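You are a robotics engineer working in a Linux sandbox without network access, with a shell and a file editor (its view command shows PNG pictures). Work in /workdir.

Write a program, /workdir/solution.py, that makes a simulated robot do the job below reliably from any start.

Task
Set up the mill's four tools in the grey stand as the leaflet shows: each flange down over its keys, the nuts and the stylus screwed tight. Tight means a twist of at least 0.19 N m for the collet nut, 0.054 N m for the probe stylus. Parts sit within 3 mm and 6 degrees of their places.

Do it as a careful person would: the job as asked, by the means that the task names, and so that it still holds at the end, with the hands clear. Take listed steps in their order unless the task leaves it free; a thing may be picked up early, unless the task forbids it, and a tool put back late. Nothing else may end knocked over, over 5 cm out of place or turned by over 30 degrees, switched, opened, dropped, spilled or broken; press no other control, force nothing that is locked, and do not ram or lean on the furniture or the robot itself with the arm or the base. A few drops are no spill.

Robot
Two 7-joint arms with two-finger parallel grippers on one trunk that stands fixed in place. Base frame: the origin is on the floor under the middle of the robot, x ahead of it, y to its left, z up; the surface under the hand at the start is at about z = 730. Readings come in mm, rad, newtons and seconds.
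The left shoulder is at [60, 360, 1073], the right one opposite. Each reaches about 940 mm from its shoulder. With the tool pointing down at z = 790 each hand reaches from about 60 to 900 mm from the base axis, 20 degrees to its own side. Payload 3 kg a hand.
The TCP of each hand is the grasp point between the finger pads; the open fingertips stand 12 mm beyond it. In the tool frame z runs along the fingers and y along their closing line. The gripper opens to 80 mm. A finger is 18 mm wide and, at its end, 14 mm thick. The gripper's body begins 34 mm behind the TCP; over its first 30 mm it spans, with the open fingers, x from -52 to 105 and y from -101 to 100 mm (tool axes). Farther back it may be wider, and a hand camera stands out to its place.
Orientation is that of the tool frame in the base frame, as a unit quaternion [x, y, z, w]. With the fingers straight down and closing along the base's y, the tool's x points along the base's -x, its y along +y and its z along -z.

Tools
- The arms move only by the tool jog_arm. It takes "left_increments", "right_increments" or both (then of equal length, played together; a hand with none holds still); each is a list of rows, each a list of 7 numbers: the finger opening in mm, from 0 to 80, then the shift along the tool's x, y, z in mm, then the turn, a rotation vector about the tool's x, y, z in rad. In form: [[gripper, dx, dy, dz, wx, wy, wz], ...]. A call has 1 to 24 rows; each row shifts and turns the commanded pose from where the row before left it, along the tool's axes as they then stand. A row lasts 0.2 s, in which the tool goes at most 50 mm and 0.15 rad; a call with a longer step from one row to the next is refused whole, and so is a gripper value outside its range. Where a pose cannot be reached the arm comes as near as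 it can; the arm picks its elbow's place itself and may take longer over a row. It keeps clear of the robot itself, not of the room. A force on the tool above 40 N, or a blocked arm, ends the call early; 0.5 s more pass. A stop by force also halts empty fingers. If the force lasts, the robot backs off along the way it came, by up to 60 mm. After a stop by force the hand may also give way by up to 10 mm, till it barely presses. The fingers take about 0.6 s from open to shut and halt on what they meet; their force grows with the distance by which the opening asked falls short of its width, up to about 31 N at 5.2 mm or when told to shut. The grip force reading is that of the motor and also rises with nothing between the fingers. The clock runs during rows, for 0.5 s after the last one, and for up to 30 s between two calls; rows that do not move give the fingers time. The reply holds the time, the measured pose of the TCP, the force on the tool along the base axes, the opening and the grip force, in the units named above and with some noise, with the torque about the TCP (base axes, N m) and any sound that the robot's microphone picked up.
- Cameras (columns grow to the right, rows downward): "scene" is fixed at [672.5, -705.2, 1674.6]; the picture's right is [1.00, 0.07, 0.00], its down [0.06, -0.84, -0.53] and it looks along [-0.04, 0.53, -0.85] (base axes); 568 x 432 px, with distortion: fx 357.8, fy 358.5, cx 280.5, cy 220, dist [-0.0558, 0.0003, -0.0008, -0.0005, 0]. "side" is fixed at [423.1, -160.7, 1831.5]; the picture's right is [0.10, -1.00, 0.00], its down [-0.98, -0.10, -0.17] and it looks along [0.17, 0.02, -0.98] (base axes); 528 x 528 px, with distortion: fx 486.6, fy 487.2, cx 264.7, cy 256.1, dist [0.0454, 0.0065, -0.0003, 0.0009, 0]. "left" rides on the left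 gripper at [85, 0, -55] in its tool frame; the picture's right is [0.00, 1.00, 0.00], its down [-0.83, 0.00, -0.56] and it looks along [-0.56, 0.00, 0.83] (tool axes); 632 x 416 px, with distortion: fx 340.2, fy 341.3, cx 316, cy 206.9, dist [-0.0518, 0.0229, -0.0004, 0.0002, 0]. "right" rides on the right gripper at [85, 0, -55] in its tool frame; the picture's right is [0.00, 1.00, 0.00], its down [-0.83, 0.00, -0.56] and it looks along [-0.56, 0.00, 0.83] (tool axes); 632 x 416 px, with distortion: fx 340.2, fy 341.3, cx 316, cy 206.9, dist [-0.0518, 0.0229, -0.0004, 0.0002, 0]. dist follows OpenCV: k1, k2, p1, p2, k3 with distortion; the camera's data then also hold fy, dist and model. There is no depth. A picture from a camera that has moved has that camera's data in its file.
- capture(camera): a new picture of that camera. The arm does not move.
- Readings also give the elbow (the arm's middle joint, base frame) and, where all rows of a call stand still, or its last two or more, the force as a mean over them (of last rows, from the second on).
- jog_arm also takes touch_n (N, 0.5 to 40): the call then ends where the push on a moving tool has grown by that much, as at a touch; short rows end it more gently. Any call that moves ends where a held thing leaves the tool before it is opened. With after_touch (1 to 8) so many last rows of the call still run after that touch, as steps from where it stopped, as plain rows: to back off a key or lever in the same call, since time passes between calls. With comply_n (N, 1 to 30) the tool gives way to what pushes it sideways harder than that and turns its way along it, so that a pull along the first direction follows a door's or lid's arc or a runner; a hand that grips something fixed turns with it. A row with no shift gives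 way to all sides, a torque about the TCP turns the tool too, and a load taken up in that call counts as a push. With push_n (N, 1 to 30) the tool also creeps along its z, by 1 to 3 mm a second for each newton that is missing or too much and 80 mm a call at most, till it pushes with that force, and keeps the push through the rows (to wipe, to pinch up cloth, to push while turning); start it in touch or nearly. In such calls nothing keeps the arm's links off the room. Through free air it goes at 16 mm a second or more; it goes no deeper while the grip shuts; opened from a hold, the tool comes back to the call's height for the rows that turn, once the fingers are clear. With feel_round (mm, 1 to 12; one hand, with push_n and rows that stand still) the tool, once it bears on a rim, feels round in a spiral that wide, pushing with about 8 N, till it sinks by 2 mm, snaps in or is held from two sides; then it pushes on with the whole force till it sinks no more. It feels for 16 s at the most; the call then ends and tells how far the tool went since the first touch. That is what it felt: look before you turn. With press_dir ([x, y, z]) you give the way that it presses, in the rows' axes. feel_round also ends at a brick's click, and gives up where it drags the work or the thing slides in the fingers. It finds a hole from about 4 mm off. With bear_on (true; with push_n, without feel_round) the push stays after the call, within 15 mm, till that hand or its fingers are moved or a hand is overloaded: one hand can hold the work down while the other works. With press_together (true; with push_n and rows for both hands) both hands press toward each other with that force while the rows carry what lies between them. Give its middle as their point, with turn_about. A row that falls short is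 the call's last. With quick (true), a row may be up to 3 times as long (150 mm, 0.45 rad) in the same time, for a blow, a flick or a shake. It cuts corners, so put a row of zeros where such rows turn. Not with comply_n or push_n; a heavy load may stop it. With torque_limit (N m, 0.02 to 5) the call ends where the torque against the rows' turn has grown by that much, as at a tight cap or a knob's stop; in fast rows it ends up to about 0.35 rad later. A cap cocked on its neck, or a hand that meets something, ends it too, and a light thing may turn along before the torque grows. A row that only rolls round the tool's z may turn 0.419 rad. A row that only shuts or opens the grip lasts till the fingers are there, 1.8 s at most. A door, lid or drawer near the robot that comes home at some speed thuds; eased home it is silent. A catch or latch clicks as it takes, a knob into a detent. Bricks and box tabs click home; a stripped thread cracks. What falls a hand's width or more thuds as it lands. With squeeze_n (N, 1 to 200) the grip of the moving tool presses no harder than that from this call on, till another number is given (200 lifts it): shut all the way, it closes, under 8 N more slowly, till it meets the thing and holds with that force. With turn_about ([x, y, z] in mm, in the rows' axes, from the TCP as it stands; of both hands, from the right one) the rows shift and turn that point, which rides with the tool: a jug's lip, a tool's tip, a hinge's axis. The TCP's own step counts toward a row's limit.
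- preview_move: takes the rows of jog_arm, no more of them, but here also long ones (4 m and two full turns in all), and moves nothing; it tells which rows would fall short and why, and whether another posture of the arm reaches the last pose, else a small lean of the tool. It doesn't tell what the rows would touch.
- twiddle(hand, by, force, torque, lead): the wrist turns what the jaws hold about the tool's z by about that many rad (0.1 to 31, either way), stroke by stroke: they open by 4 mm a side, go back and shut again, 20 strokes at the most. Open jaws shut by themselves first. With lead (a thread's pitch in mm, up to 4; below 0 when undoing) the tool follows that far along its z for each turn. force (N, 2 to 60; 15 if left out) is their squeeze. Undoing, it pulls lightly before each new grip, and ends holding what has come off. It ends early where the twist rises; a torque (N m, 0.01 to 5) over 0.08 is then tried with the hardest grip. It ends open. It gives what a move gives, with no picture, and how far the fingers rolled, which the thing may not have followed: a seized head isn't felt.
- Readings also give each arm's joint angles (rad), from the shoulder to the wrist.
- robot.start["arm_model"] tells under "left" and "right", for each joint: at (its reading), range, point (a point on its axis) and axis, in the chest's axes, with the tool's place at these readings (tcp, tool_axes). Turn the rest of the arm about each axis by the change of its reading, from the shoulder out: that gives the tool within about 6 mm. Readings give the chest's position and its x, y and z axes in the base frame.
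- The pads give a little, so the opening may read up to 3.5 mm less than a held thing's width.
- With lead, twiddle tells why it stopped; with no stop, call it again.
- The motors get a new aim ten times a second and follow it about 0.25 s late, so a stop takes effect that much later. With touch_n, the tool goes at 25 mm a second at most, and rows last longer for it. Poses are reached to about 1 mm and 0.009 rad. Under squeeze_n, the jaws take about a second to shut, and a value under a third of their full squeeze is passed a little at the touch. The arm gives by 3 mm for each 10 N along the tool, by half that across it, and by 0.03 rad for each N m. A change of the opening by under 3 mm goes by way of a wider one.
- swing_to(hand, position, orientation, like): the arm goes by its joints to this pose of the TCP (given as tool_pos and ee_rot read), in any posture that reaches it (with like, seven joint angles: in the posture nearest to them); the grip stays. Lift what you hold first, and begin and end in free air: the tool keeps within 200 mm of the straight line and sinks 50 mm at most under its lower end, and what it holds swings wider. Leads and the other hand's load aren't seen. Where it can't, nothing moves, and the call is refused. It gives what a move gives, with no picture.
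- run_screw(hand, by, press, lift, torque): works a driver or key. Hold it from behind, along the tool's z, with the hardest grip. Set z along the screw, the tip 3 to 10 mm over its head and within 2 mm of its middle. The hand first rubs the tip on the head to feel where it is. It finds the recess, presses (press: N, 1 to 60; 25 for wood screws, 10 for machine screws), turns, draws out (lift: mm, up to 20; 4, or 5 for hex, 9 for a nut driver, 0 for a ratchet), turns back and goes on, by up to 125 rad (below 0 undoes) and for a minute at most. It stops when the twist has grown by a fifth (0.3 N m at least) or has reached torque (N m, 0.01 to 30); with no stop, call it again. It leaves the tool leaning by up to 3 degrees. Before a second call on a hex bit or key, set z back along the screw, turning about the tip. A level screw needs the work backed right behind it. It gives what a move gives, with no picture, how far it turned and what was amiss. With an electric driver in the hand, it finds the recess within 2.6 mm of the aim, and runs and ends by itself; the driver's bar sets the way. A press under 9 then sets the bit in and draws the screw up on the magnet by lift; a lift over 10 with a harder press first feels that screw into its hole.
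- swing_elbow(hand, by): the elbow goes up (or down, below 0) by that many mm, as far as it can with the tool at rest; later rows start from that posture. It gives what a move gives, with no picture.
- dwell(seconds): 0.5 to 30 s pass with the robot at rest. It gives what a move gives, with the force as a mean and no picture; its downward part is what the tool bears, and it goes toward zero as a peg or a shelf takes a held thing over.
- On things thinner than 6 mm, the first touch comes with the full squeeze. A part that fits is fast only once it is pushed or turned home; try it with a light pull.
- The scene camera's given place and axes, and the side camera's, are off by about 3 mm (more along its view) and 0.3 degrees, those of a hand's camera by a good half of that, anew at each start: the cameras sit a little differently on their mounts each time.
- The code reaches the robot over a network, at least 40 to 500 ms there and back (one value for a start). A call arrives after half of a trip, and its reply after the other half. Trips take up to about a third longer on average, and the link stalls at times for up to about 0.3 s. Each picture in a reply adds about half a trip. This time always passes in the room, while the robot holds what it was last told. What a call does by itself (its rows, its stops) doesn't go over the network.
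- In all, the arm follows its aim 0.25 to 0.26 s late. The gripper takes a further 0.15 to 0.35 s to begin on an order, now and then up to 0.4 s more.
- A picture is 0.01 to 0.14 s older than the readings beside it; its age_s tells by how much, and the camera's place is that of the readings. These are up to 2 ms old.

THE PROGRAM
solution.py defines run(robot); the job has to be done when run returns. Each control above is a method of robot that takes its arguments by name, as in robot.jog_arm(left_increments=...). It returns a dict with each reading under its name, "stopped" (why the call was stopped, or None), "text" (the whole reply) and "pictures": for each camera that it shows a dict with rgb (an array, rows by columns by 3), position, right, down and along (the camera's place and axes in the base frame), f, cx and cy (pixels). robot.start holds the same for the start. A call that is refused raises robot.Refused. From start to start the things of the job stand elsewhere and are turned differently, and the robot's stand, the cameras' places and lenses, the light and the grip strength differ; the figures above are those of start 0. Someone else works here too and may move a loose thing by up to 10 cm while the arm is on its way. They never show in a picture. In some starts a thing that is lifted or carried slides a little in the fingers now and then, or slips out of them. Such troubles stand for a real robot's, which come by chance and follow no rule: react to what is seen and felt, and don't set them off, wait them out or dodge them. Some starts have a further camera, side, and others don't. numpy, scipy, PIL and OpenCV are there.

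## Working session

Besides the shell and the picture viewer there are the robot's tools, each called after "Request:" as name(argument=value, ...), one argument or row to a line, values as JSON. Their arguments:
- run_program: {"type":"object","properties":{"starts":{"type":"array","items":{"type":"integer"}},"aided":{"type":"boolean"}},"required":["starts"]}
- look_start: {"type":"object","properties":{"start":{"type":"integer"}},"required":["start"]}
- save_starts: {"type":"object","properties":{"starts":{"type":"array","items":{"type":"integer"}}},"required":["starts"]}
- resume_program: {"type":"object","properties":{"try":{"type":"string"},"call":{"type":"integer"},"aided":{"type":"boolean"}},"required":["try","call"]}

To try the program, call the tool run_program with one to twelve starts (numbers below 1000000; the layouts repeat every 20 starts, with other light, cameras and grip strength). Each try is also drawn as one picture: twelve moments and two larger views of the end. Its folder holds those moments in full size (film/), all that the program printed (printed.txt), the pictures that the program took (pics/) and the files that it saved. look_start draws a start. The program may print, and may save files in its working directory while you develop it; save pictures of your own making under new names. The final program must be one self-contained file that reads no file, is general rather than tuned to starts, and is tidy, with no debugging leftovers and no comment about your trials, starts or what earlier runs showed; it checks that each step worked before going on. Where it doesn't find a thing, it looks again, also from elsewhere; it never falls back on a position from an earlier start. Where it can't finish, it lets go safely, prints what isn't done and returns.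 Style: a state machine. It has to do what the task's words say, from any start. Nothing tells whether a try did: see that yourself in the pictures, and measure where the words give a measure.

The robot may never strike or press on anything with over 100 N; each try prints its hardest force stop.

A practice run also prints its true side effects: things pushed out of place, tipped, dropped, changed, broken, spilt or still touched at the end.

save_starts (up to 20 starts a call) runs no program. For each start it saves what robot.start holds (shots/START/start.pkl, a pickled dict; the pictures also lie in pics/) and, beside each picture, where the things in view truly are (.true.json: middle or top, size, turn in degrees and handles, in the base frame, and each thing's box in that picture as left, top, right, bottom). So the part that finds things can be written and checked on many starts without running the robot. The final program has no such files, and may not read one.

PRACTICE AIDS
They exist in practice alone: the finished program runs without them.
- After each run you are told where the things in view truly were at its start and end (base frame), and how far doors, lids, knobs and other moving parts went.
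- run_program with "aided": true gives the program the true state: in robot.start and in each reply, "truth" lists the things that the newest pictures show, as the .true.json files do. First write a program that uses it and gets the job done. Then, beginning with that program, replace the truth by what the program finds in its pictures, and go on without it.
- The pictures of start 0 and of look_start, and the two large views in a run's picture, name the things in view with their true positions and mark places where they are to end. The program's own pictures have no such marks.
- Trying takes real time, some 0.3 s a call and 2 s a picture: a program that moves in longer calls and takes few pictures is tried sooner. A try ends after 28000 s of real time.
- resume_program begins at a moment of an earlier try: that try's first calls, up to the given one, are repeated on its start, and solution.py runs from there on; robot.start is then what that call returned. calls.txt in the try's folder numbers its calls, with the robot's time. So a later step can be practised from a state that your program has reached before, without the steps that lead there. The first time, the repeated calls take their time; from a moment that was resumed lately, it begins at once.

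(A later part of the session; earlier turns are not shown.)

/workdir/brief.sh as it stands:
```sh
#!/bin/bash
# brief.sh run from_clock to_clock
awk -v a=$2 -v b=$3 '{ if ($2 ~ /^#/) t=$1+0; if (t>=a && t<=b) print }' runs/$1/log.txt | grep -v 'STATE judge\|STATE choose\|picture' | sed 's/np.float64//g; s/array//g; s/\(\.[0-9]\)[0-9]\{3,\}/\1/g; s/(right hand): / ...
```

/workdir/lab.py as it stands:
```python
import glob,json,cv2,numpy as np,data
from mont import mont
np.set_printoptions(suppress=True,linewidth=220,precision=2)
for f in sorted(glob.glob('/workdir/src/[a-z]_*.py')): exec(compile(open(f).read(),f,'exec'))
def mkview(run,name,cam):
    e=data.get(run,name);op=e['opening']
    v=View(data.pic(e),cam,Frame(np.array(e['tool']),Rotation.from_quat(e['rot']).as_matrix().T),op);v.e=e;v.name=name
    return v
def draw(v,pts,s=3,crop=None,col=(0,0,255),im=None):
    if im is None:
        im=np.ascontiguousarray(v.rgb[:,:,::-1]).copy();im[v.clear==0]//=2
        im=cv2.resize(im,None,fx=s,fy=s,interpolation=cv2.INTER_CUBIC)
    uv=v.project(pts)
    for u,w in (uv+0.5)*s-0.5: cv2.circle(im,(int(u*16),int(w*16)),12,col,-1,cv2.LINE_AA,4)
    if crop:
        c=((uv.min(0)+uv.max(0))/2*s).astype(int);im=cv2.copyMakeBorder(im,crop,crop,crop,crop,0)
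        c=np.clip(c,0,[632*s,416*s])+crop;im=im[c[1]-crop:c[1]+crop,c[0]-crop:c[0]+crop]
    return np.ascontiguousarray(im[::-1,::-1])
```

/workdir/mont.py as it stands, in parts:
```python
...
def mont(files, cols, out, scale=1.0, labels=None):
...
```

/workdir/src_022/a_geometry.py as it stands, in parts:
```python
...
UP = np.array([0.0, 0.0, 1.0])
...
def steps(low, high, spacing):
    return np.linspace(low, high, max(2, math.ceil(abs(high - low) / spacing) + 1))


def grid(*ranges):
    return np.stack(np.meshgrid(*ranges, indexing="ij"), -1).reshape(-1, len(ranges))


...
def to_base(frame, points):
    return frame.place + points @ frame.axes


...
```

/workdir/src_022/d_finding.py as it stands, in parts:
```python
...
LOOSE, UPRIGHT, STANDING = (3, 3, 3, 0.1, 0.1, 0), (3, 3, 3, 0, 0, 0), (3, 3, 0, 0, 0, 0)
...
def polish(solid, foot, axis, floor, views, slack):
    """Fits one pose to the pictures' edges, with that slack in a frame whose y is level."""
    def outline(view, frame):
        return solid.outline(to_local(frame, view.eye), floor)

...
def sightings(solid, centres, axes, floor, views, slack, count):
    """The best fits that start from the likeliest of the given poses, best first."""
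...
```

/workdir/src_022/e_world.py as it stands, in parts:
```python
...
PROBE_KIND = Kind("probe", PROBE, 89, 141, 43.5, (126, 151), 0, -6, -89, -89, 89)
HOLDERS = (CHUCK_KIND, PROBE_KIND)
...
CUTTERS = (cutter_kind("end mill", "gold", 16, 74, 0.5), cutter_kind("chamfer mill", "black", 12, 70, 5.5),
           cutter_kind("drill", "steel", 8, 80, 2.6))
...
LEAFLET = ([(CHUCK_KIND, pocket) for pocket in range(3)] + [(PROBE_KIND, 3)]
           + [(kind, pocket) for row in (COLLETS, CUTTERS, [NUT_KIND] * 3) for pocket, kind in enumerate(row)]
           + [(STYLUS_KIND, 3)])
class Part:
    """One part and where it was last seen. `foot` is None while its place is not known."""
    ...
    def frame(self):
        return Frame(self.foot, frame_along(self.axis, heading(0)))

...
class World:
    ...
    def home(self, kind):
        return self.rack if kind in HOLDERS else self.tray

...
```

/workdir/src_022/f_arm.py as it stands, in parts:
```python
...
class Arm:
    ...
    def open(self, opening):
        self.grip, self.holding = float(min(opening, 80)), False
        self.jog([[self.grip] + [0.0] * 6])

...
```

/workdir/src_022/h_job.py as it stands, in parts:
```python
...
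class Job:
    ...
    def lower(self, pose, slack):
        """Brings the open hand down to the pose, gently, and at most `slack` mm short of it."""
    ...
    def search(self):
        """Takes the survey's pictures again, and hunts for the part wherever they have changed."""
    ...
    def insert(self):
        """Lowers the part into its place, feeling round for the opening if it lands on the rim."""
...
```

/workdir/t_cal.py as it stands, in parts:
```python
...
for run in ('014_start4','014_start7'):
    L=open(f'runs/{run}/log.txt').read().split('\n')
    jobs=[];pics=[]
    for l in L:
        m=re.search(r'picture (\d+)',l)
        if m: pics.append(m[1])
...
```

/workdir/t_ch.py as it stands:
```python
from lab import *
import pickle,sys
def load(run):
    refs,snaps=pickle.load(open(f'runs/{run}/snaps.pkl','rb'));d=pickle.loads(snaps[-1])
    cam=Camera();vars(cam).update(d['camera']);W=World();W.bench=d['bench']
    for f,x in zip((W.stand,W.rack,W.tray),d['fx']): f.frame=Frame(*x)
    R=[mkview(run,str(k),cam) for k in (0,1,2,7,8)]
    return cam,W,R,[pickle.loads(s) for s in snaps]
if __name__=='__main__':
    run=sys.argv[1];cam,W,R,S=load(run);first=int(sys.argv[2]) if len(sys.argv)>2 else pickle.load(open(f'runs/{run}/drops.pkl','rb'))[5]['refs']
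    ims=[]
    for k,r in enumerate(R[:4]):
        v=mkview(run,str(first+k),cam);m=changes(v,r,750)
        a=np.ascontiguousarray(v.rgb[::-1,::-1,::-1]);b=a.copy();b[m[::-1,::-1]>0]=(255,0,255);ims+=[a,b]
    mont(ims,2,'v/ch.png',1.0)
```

View /workdir/v/b.png

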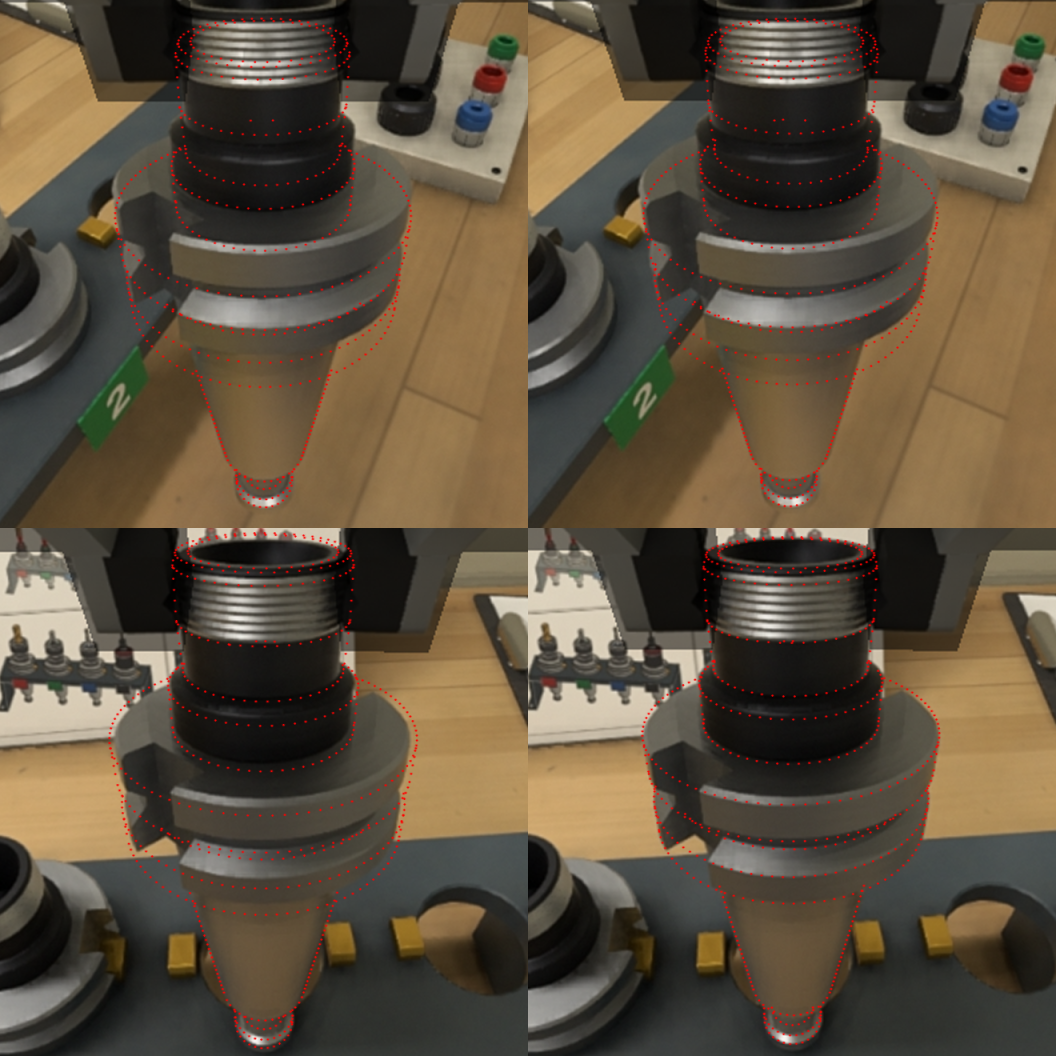

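```bash
cd /workdir && cat > /tmp/s2.py <<'EOF'
from t_ch import *
import re,collections
def inspections(run):
    out=[];who=None;pics=[]
    for l in open(f'runs/{run}/log.txt'):
        m=re.search(r"STATE locate \('(.*)', (\d)\)",l)
        if m: who=(m.group(1),int(m.group(2)));pics=[]
        m=re.search(r'picture (\d+)',l)
        if m: pics.append(m.group(1))
        m=re.search(r'SEEN judge ([\d.]+) centre \[\s*(\S+)\s+(\S+)\s+(\S+)\s*\]',l)
        if m: out.append((who,pics[-2:],float(m.group(1)),np.array(list(map(float,m.groups()[1:])))))
    return out
if __name__=='__main__':
  D=collections.defaultdict(list)
  for s in range(40,50):
    run=f'022_start{s}';cam,W,R,S=load(run)
    for kind in {k for k,_ in LEAFLET}:
        J=type('J',(),dict(world=W))
        spans=[steps(-half,half,2.5) for half in W.home(kind).half-8];c=to_base(W.home(kind).frame,grid(*spans,[kind.solid.length/2-kind.sink]))
        f=sightings(kind.solid,c,UP,kind.sink-1,R[:-2] if kind in HOLDERS else R[-2:],STANDING,8);n=sum(k is kind for k,_ in LEAFLET)
        D[kind.name,'stock true'].append(f[n-1].score);D[kind.name,'stock next'].append(f[n].score)
    for (name,pocket),pics,score,c in inspections(run):
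        if abs(c[0]-670)>5 or not -330<c[1]<-50: continue
        V=[mkview(run,p,cam) for p in pics]
        col=[k for k,p in LEAFLET if p==pocket];i=[k.name for k in col].index(name)
        for j,tag in((i,'present'),(i+1,'absent')):
            if j<len(col):
                k=col[j];s_=polish(k.solid,W.stand.pocket(pocket)+k.seat*UP,UP,k.hidden-1,V,(1,1,0.7,0,0,0))
                D[k.name,tag].append(s_.score)
  for k in sorted(D): print(k,' '.join('%.2f'%v for v in sorted(D[k],reverse=k[1] in('absent','stock next'))[:10]))
EOF
time python /tmp/s2.py; grep -B3 -A12 "SEEN judge 0.32" runs/022_*/log.txt | grep -A8 -B8 "STATE judge ('probe" | cut -c1-200
```

```text
('blue collet', 'absent') 0.10 0.03 0.03 0.03 0.02 0.02 0.02 0.01 0.01 0.01
('blue collet', 'present') 0.62 0.63 0.64 0.64 0.67 0.67 0.67 0.67 0.68 0.69
('blue collet', 'stock next') 0.27 0.26 0.26 0.25 0.24 0.23 0.23 0.22 0.22 0.20
('blue collet', 'stock true') 0.54 0.58 0.59 0.60 0.62 0.62 0.63 0.64 0.65 0.66
('chamfer mill', 'absent') 0.03 0.03 0.02 0.02 0.02 0.02 0.02 0.02 0.02 -0.01
('chamfer mill', 'present') 0.36 0.38 0.38 0.40 0.41 0.41 0.41 0.41 0.44 0.46
('chamfer mill', 'stock next') 0.34 0.25 0.25 0.25 0.24 0.24 0.22 0.22 0.22 0.21
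('chamfer mill', 'stock true') 0.64 0.64 0.65 0.65 0.66 0.66 0.67 0.67 0.68 0.68
('chuck', 'present') 0.31 0.61 0.61 0.62 0.63 0.63 0.64 0.64 0.65 0.65
('chuck', 'stock next') 0.32 0.31 0.31 0.30 0.29 0.29 0.27 0.27 0.27 0.27
('chuck', 'stock true') 0.65 0.68 0.68 0.69 0.69 0.69 0.69 0.70 0.70 0.71
('drill', 'absent') 0.07 0.05 0.05 0.01 0.01 0.01 -0.01 -0.01 -0.02 -0.04
('drill', 'present') 0.31 0.31 0.32 0.33 0.34 0.35 0.36 0.37 0.37 0.38
('drill', 'stock next') 0.28 0.28 0.28 0.27 0.27 0.27 0.26 0.26 0.26 0.25
('drill', 'stock true') 0.43 0.50 0.50 0.50 0.51 0.51 0.51 0.52 0.54 0.55
('end mill', 'absent') 0.02 0.02 0.02 0.01 0.01 0.01 0.01 0.01 0.00 -0.00
('end mill', 'present') 0.38 0.41 0.41 0.41 0.42 0.42 0.43 0.43 0.44 0.46
('end mill', 'stock next') 0.57 0.54 0.53 0.53 0.50 0.48 0.35 0.34 0.28 0.22
('end mill', 'stock true') 0.51 0.51 0.52 0.52 0.53 0.54 0.55 0.56 0.56 0.57
('green collet', 'absent') 0.02 0.01 0.01 0.01 0.01 0.01 0.01 0.01 0.00 -0.01
('green collet', 'present') 0.61 0.63 0.64 0.64 0.65 0.65 0.66 0.66 0.66 0.68
('green collet', 'stock next') 0.32 0.31 0.31 0.30 0.29 0.29 0.28 0.26 0.23 0.22
('green collet', 'stock true') 0.63 0.63 0.64 0.65 0.66 0.69 0.69 0.70 0.70 0.70
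('nut', 'absent') 0.09 0.09 0.08 0.08 0.08 0.08 0.07 0.07 0.07 0.07
('nut', 'present') 0.32 0.34 0.35 0.35 0.36 0.36 0.37 0.37 0.37 0.38
('nut', 'stock next') 0.33 0.33 0.31 0.30 0.30 0.29 0.29 0.27 0.27 0.27
('nut', 'stock true') 0.57 0.59 0.60 0.60 0.61 0.61 0.61 0.62 0.64 0.66
('probe', 'present') 0.31 0.62 0.63 0.64 0.65 0.65 0.65 0.67 0.67
('probe', 'stock next') 0.41 0.41 0.41 0.40 0.40 0.39 0.39 0.38 0.38 0.38
('probe', 'stock true') 0.57 0.59 0.62 0.62 0.63 0.63 0.64 0.65 0.67 0.68
('red collet', 'absent') 0.02 0.01 0.01 0.01 0.00 0.00 -0.00 -0.00 -0.00 -0.01
('red collet', 'present') 0.67 0.67 0.69 0.69 0.69 0.70 0.71 0.71 0.71 0.72
('red collet', 'stock next') 0.28 0.25 0.25 0.25 0.24 0.23 0.22 0.22 0.21 0.21
('red collet', 'stock true') 0.58 0.58 0.58 0.59 0.60 0.60 0.61 0.62 0.62 0.63
('stylus', 'absent') 0.04 0.03 0.02 0.01 0.01 0.00 -0.01 -0.03 -0.03
('stylus', 'present') 0.48 0.49 0.50 0.50 0.50 0.52 0.54 0.56 0.60
('stylus', 'stock next') 0.17 0.17 0.16 0.16 0.16 0.16 0.16 0.15 0.15 0.14
('stylus', 'stock true') 0.32 0.40 0.41 0.43 0.43 0.44 0.44 0.45 0.47 0.52
runs/022_start41/log.txt-    369.6 #227 picture 35
runs/022_start41/log.txt-    372.3 #228 10  [ 669.3 -309.9  934.7] yaw -56 p -0 F [-0.1, 0.0, -0.9] Tz 0.02 op 80.1 j7 0.731 
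runs/022_start41/log.txt-    372.3 #229 picture 36
runs/022_start41/log.txt:  SEEN judge 0.32 centre [ 670.4 -311.8  818.8] foot z 736.0 tilt 0.0 bearing 0 slot 91.0 
runs/022_start41/log.txt- 372.3 #229 STATE judge ('probe', 3) att 1
runs/022_start41/log.txt- 372.3 #229 STATE choose ('probe', 3) att 1
runs/022_start41/log.txt- 372.3 #229 STATE locate ('red collet', 0) att 0
runs/022_start41/log.txt-    376.0 #230 7  [ 545.8 -508.7  840.4] yaw -63 p -0 F [-0.6, 0.2, -0.2] Tz 0.0 op 80.1 j7 0.319 
runs/022_start41/log.txt-    376.0 #231 picture 37
runs/022_start41/log.txt-    378.9 #232 11  [ 545.7 -512.3  839.1] yaw 10 p -0 F [-0.3, 0.5, -0.3] Tz 0.02 op 80.1 j7 -0.813 
runs/022_start41/log.txt-    378.9 #233 picture 38
runs/022_start41/log.txt-  SEEN judge 0.61 centre [ 547.9 -511.6  763.3] foot z 746.0 tilt 0.0 bearing 0 slot None 
runs/022_start41/log.txt- 378.9 #233 STATE judge ('red collet', 0) att 0
real	0m53.124s
user	0m52.632s
sys	0m0.305s
```

```bash
cd /workdir && cat > /tmp/s3.py <<'EOF'
import sys;sys.path.insert(0,'/tmp')
from s2 import *
D=collections.defaultdict(list)
for s in range(40,50):
    run=f'022_start{s}';cam,W,R,S=load(run)
    kind=CUTTERS[0]
    spans=[steps(-half,half,2.5) for half in W.home(kind).half-8];c=to_base(W.home(kind).frame,grid(*spans,[kind.solid.length/2-kind.sink]))
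    f=sightings(kind.solid,c,UP,kind.sink-1,R[-2:],STANDING,8);print(s,[(round(x.score,2),x.foot[:2].round(1)) for x in f[:3]])
    for (name,pocket),pics,score,c in inspections(run):
        if abs(c[0]-670)>5 or not -330<c[1]<-50: continue
        V=[mkview(run,p,cam) for p in pics]
        k=[k for k,p in LEAFLET if k.name==name][0]
        cen=W.stand.pocket(pocket)+(k.seat+k.solid.length/2+np.arange(-6,15,1.0)[:,None])*UP
        f=sightings(k.solid,cen,UP,k.hidden-1,V,(1,1,2,0,0,0),3)
        D[name].append('%.1f:%.2f'%(f[0].foot[2]-W.stand.frame.place[2]-k.seat,f[0].score)+('/%.0f:%.2f'%(f[1].foot[2]-W.stand.frame.place[2]-k.seat,f[1].score) if len(f)>1 else ''))
for k in D: print(k,' '.join(D[k][:14]))
run='022_start41';cam,W,R,S=load(run);ims=[]
for k in ('35','36'):
    v=mkview(run,k,cam);p=Part(PROBE_KIND);p.foot=np.array([670.4,-311.8,736]);p.floor=88;ims.append(draw(v,p.outline(v.eye)[::2],3,crop=330))
mont(ims,2,'v/a.png',1)
EOF
python /tmp/s3.py
```

```text
40 [(0.55, array([ 666.9, -445.9])), (0.28, array([ 664.6, -449. ])), (0.21, array([ 670.5, -441.3]))]
41 [(0.52, array([ 667.8, -445.6])), (0.48, array([ 666.4, -447.3])), (0.26, array([ 670.3, -442.3]))]
42 [(0.56, array([ 667.6, -445.7])), (0.35, array([ 664.4, -446.5])), (0.2, array([ 679.5, -430.2]))]
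43 [(0.57, array([ 667.4, -445.4])), (0.57, array([ 667.4, -445.5])), (0.2, array([ 662.8, -451.6]))]
44 [(0.54, array([ 667.7, -445. ])), (0.53, array([ 667.5, -445.2])), (0.23, array([ 671.3, -440.3]))]
45 [(0.51, array([ 667.6, -446. ])), (0.34, array([ 664.2, -446.8])), (0.2, array([ 678.9, -430.8]))]
46 [(0.53, array([ 667.9, -445.5])), (0.53, array([ 667.9, -445.6])), (0.2, array([ 679.6, -430.3]))]
47 [(0.56, array([ 667.4, -445.4])), (0.54, array([ 667.4, -445.4])), (0.2, array([ 678.5, -430.6]))]
48 [(0.52, array([ 667.1, -445.7])), (0.22, array([ 662.7, -451.5])), (0.2, array([ 670.3, -441.2]))]
49 [(0.51, array([ 667.4, -445.7])), (0.5, array([ 667.5, -445.6])), (0.19, array([ 679.6, -429.7]))]
chuck 0.2:0.72/10:0.24 0.5:0.62 0.3:0.61 -0.3:0.66/10:0.24 0.2:0.64/11:0.23 7.4:0.60/-6:0.17 0.8:0.63/12:0.20 0.6:0.68/12:0.23 0.3:0.66/12:0.21 0.8:0.67/13:0.20 0.7:0.73/12:0.25 0.9:0.68/13:0.20 0.7:0.72/12:0.20 0.6:0.75/11:0.24
probe 0.4:0.62/15:0.16 0.9:0.31/14:0.08 1.0:0.63 0.9:0.64/16:0.18 1.5:0.64 0.4:0.66/14:0.18 0.9:0.67/13:0.18 0.7:0.61/15:0.15 1.2:0.66/14:0.18
red collet 0.6:0.70/-3:0.51 -2.0:0.69/4:0.15 -1.6:0.69/4:0.15 1.1:0.71/-3:0.52 0.7:0.72/-3:0.48 -0.2:0.68/-3:0.41 -0.1:0.70/-6:0.37 0.0:0.70/4:0.24 0.5:0.69/-4:0.44 0.1:0.71/-4:0.52 0.2:0.72/-4:0.50
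green collet 0.0:0.64/5:0.17 0.5:0.61/-6:0.33 0.2:0.65/-6:0.33 0.4:0.67/5:0.19 0.3:0.66/-6:0.34 -0.0:0.65/5:0.19 -0.5:0.64/5:0.18 -0.0:0.64/5:0.19 -0.1:0.66/-7:0.33 -0.1:0.66/5:0.25
blue collet -0.5:0.63/4:0.12 0.4:0.64/-6:0.19 0.2:0.66/-6:0.20 -0.0:0.67/4:0.15 0.5:0.68/-7:0.19 -0.4:0.68/-6:0.22 0.3:0.64/-7:0.22 0.5:0.62/-5:0.17 0.4:0.69/-7:0.24 0.1:0.67/-6:0.22
end mill 0.2:0.44/4:0.27 0.2:0.42/5:0.28 0.5:0.46/-3:0.37 0.7:0.42/4:0.25 0.5:0.42/-3:0.36 0.0:0.43/4:0.27 0.5:0.41/-5:0.31 0.5:0.41/-5:0.32 0.3:0.42/-3:0.37 0.2:0.38/-4:0.31
chamfer mill -1.1:0.37/2:0.32 -0.5:0.42/14:0.22 -0.3:0.45/-4:0.36 0.1:0.36/6:0.17 -0.1:0.41/2:0.26 -1.1:0.41/12:0.23 -0.6:0.41/14:0.18 0.0:0.41/14:0.23 -0.8:0.43/8:0.20 -1.1:0.44/5:0.18
drill -2.6:0.31/9:0.29 0.1:0.39/8:0.29 0.1:0.30/8:0.26 -0.7:0.37/7:0.29 -0.7:0.38/6:0.26 -1.1:0.38/7:0.31 0.3:0.39/7:0.26 0.7:0.32/6:0.25 0.5:0.32/9:0.26 0.6:0.34/-7:0.28 -0.9:0.36/13:0.27 -1.0:0.33/6:0.25
nut 1.3:0.38/11:0.09 1.2:0.40/9:0.10 0.7:0.46/13:0.08 1.5:0.38/12:0.10 1.4:0.42/15:0.06 1.3:0.42/-8:0.15 1.1:0.34/10:0.09 1.0:0.37/14:0.04 0.8:0.40/9:0.11 1.1:0.35/12:0.07 1.1:0.40/10:0.07 1.1:0.47/13:0.10 1.4:0.37/13:0.10 1.8:0.44/11:0.05
stylus 0.9:0.52/-6:0.15 1.2:0.52/-5:0.17 0.6:0.54/-5:0.18 1.0:0.56/-4:0.19 1.1:0.58/-5:0.18 0.6:0.48/-6:0.18 1.3:0.51/-6:0.17 0.9:0.48/-6:0.15 0.9:0.50/-5:0.20
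```

View /workdir/v/a.png

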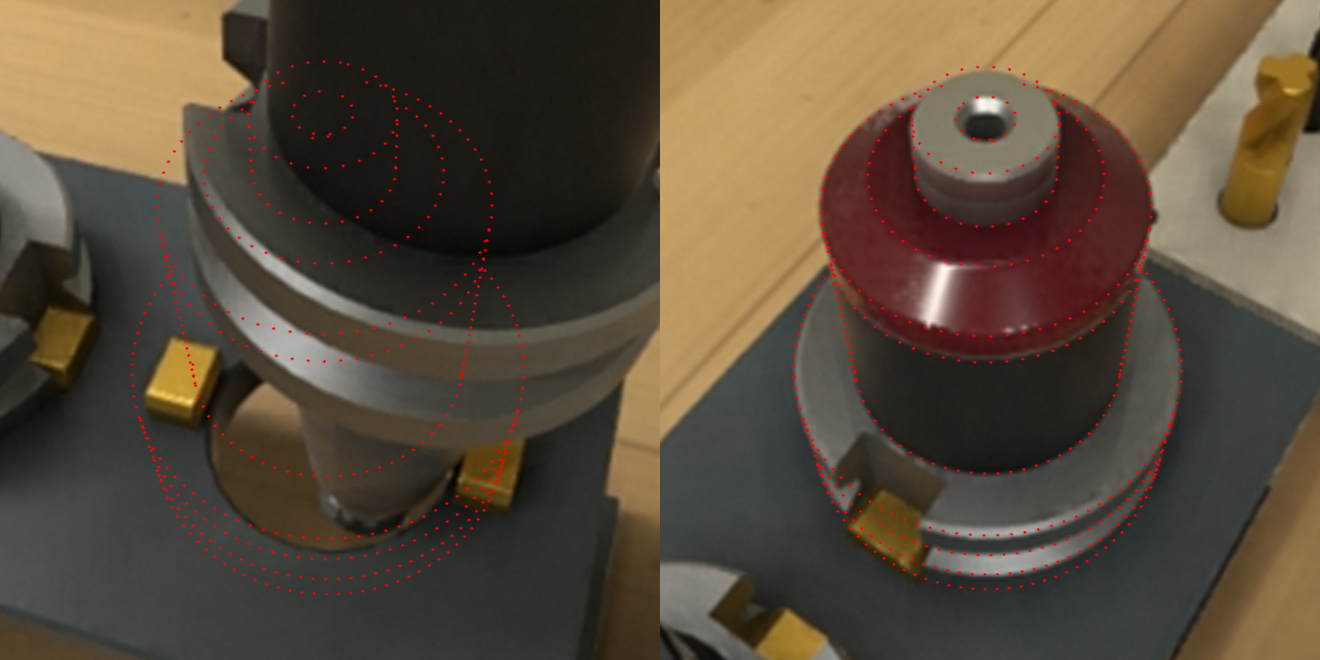

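```bash
cd /workdir && ./brief.sh 022_start41 325 373 220 XXXX | head -60; python - <<'EOF'
import pickle
s,C=pickle.load(open('/workdir/runs/022_start41/calls.pkl','rb'))
for n,k,r in C[215:230]:
    if n=='jog_arm': print(r['clock'],r['right_opening'],r['right_finger_force'],[l for l in r['text'].split('\n') if 'sound' in l.lower() or 'heard' in l or 'thud' in l])
EOF
```

```text
 325.9 #200 10 [ 669.6 -232.2 925.7] yaw 54 p -0 F [0.2, 0.0, -0.9] Tz 0.01 op 80.0 j7 -0.913 
 SEEN judge 0.62 centre [ 670.7 -231.3 808.8] foot z 735.6 tilt 0.0 bearing 0 slot 90.0 
 325.9 #201 STATE locate ('probe', 3) att 0
 329.1 #202 10 [638.1 171. 935.4] yaw 55 p -0 F [0.4, -0.4, -0.8] Tz 0.0 op 80.0 j7 -0.314 
 331.8 #204 10 [638. 173.4 935.1] yaw -18 p 0 F [0.1, 0.7, 0.2] Tz 0.0 op 80.0 j7 0.904 
 SEEN judge 0.49 centre [640.9 172.9 818.3] foot z 735.6 tilt 0.3 bearing 128 slot 104.5 
 331.8 #205 STATE grasp ('probe', 3) att 1
 GRIP Pose(place=([640.7, 173.1, 876.6]), yaw=(29.5), pitch=(0.0), roll=(-0.2)) op 60.5 merit -0.2 hold Hold(foot=([ -0., 0., 141.]), axis=([-0., -0., -1.]), slot=(75.0)) Landing(yaw=(15.0), last_yaw=(15.0), short=(0.0))
 334.2 #207 6 [640.3 172. 931.7] yaw 30 p 0 F [0.3, -0.4, 0.6] Tz -0.02 op 60.0 j7 0.115 
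 335.4 #208 3 {'touch_n': 6} [640.3 171.7 916. ] yaw 29 p 0 F [0.1, -1.0, -1.2] Tz 0.01 op 60.0 j7 0.117 
 336.2 #209 1 [640.7 173.6 916.7] yaw 29 p 0 F [0.7, 0.0, -0.3] Tz -0.01 op 60.0 j7 0.12 
 338.9 #210 11 {'touch_n': 6} [640.1 174.5 876.1] yaw 29 p 0 F [-0.4, 1.1, 0.7] Tz 0.0 op 60.0 j7 0.119 
 341.0 #211 3 [640.7 173.7 876.2] yaw 30 p 0 F [1.0, -3.0, -0.2] Tz -0.02 op 43.5 j7 0.113 
 341.0 #211 STATE lift ('probe', 3) att 1
 345.7 #212 20 {'touch_n': 22} [640.6 174.6 972.9] yaw 30 p -0 F [-0.8, -0.6, -10.4] Tz -0.03 op 43.3 j7 0.136 
 345.7 #212 STATE carry ('probe', 3) att 1
 350.4 #213 19 [ 554.3 -310.5 884.1] yaw 15 p 0 F [-1.0, 2.5, -10.9] Tz -0.05 op 43.3 j7 -0.346 
 352.8 #214 9 [ 670.1 -310.6 982.7] yaw 15 p 0 F [0.1, -0.5, -9.9] Tz -0.01 op 43.3 j7 -0.38 
 352.8 #214 STATE insert ('probe', 3) att 1
 353.8 #215 2 {'touch_n': 5} [ 670.7 -310.7 973.5] yaw 15 p 0 F [0.6, -0.5, -10.6] Tz -0.02 op 43.3 j7 -0.389 
 354.5 #216 1 [ 670.6 -313.4 974.8] yaw 15 p 0 F [0.2, -0.1, -10.2] Tz 0.01 op 43.3 j7 -0.393 
 355.5 #217 2 {'touch_n': 5} [ 670.5 -314.4 969.5] yaw 15 p 0 F [-0.2, 0.1, -9.7] Tz 0.0 op 43.3 j7 -0.398 
 356.2 #218 1 [ 671.2 -312. 969. ] yaw 15 p 0 F [0.0, -0.9, -10.8] Tz 0.02 op 43.3 j7 -0.394 
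 357.0 #219 1 [ 670. -312. 968.6] yaw 15 p 0 F [0.5, 0.1, -10.3] Tz 0.0 op 43.3 j7 -0.394 
 362.4 #220 24 {'touch_n': 6} [ 670.7 -312.1 884.8] yaw 15 p 0 F [-0.8, 0.8, -10.2] Tz -0.02 op 43.3 j7 -0.466 
 363.6 #221 4 {'touch_n': 6} [ 670. -312.2 880.9] yaw 15 p -0 F [0.0, -0.3, -9.7] Tz -0.05 op 43.3 j7 -0.463 ['stopped in row 3 TOUCH
 HELD [ 0.4 -0. 140.6] pitch 0.0 foot [ 669.7 -312.6 740.3] centre [ 669.7 -312.4 823. ] 
 365.3 #223 5 {'push_n': 5} [ 670.5 -312.6 876.8] yaw 12 p -0 F [0.1, -2.6, -5.1] Tz 0.48 op 43.2 j7 -0.426 
 entered True [ 670.4 -313. 824. ] height -87.8
 366.9 #224 1 [ 670.3 -310. 877.3] yaw 12 p -0 F [-3.0, 4.5, -1.9] Tz -0.03 op 59.2 j7 -0.421 
 368.0 #225 2 [ 668.9 -310.8 917.8] yaw 11 p -0 F [0.2, 0.9, -9.7] Tz 0.01 op 60.1 j7 -0.363 
 368.0 #225 STATE locate ('probe', 3) att 1
 369.6 #226 2 [ 667.9 -312.4 932.1] yaw 17 p 0 F [-1.1, 2.8, -10.2] Tz 0.03 op 79.5 j7 -0.464 
 372.3 #228 10 [ 669.3 -309.9 934.7] yaw -56 p -0 F [-0.1, 0.0, -0.9] Tz 0.02 op 80.1 j7 0.731 
 SEEN judge 0.32 centre [ 670.4 -311.8 818.8] foot z 736.0 tilt 0.0 bearing 0 slot 91.0 
 372.3 #229 STATE locate ('red collet', 0) att 0
354.5 43.3 40.5 []
355.5 43.3 40.2 []
356.2 43.3 40.9 []
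357.0 43.3 41.1 []
362.4 43.3 40.9 []
363.6 43.3 40.5 []
365.3 43.2 39.2 []
366.9 59.2 0.1 []
368.0 60.1 0.1 []
369.6 79.5 0.0 []
372.3 80.1 0.1 []
376.0 80.1 0.3 []
```

```bash
cd /workdir && python - <<'EOF'
import pickle,glob,numpy as np
n=0
for d in sorted(glob.glob('runs/0*')):
    try: s,C=pickle.load(open(d+'/calls.pkl','rb'))
    except Exception: continue
    last=None
    for i,(name,k,r) in enumerate(C):
        if name!='jog_arm' or 'right_increments' not in k or isinstance(r,str): continue
        g=k['right_increments'][-1][0]
        if last==0 and g>0: n+=1
        if g>0 and r['right_finger_force']<3 and np.linalg.norm(r['right_force'])>4.5: print(d,i,r['clock'],'just opened' if last==0 else '',g,r['right_opening'],r['right_force'],r['right_tool_pos'],(r['stopped'] or '')[:30])
        last=g
print(n)
EOF
```

```text
runs/022_start41 223 366.9 just opened 60.5 59.2 [-3.0, 4.5, -1.9] [670.3, -310.0, 877.3] 
runs/022_start41 224 368.0  60.5 60.1 [0.2, 0.9, -9.7] [668.9, -310.8, 917.8] 
runs/022_start41 225 369.6  80.0 79.5 [-1.1, 2.8, -10.2] [667.9, -312.4, 932.1] 
1458
```

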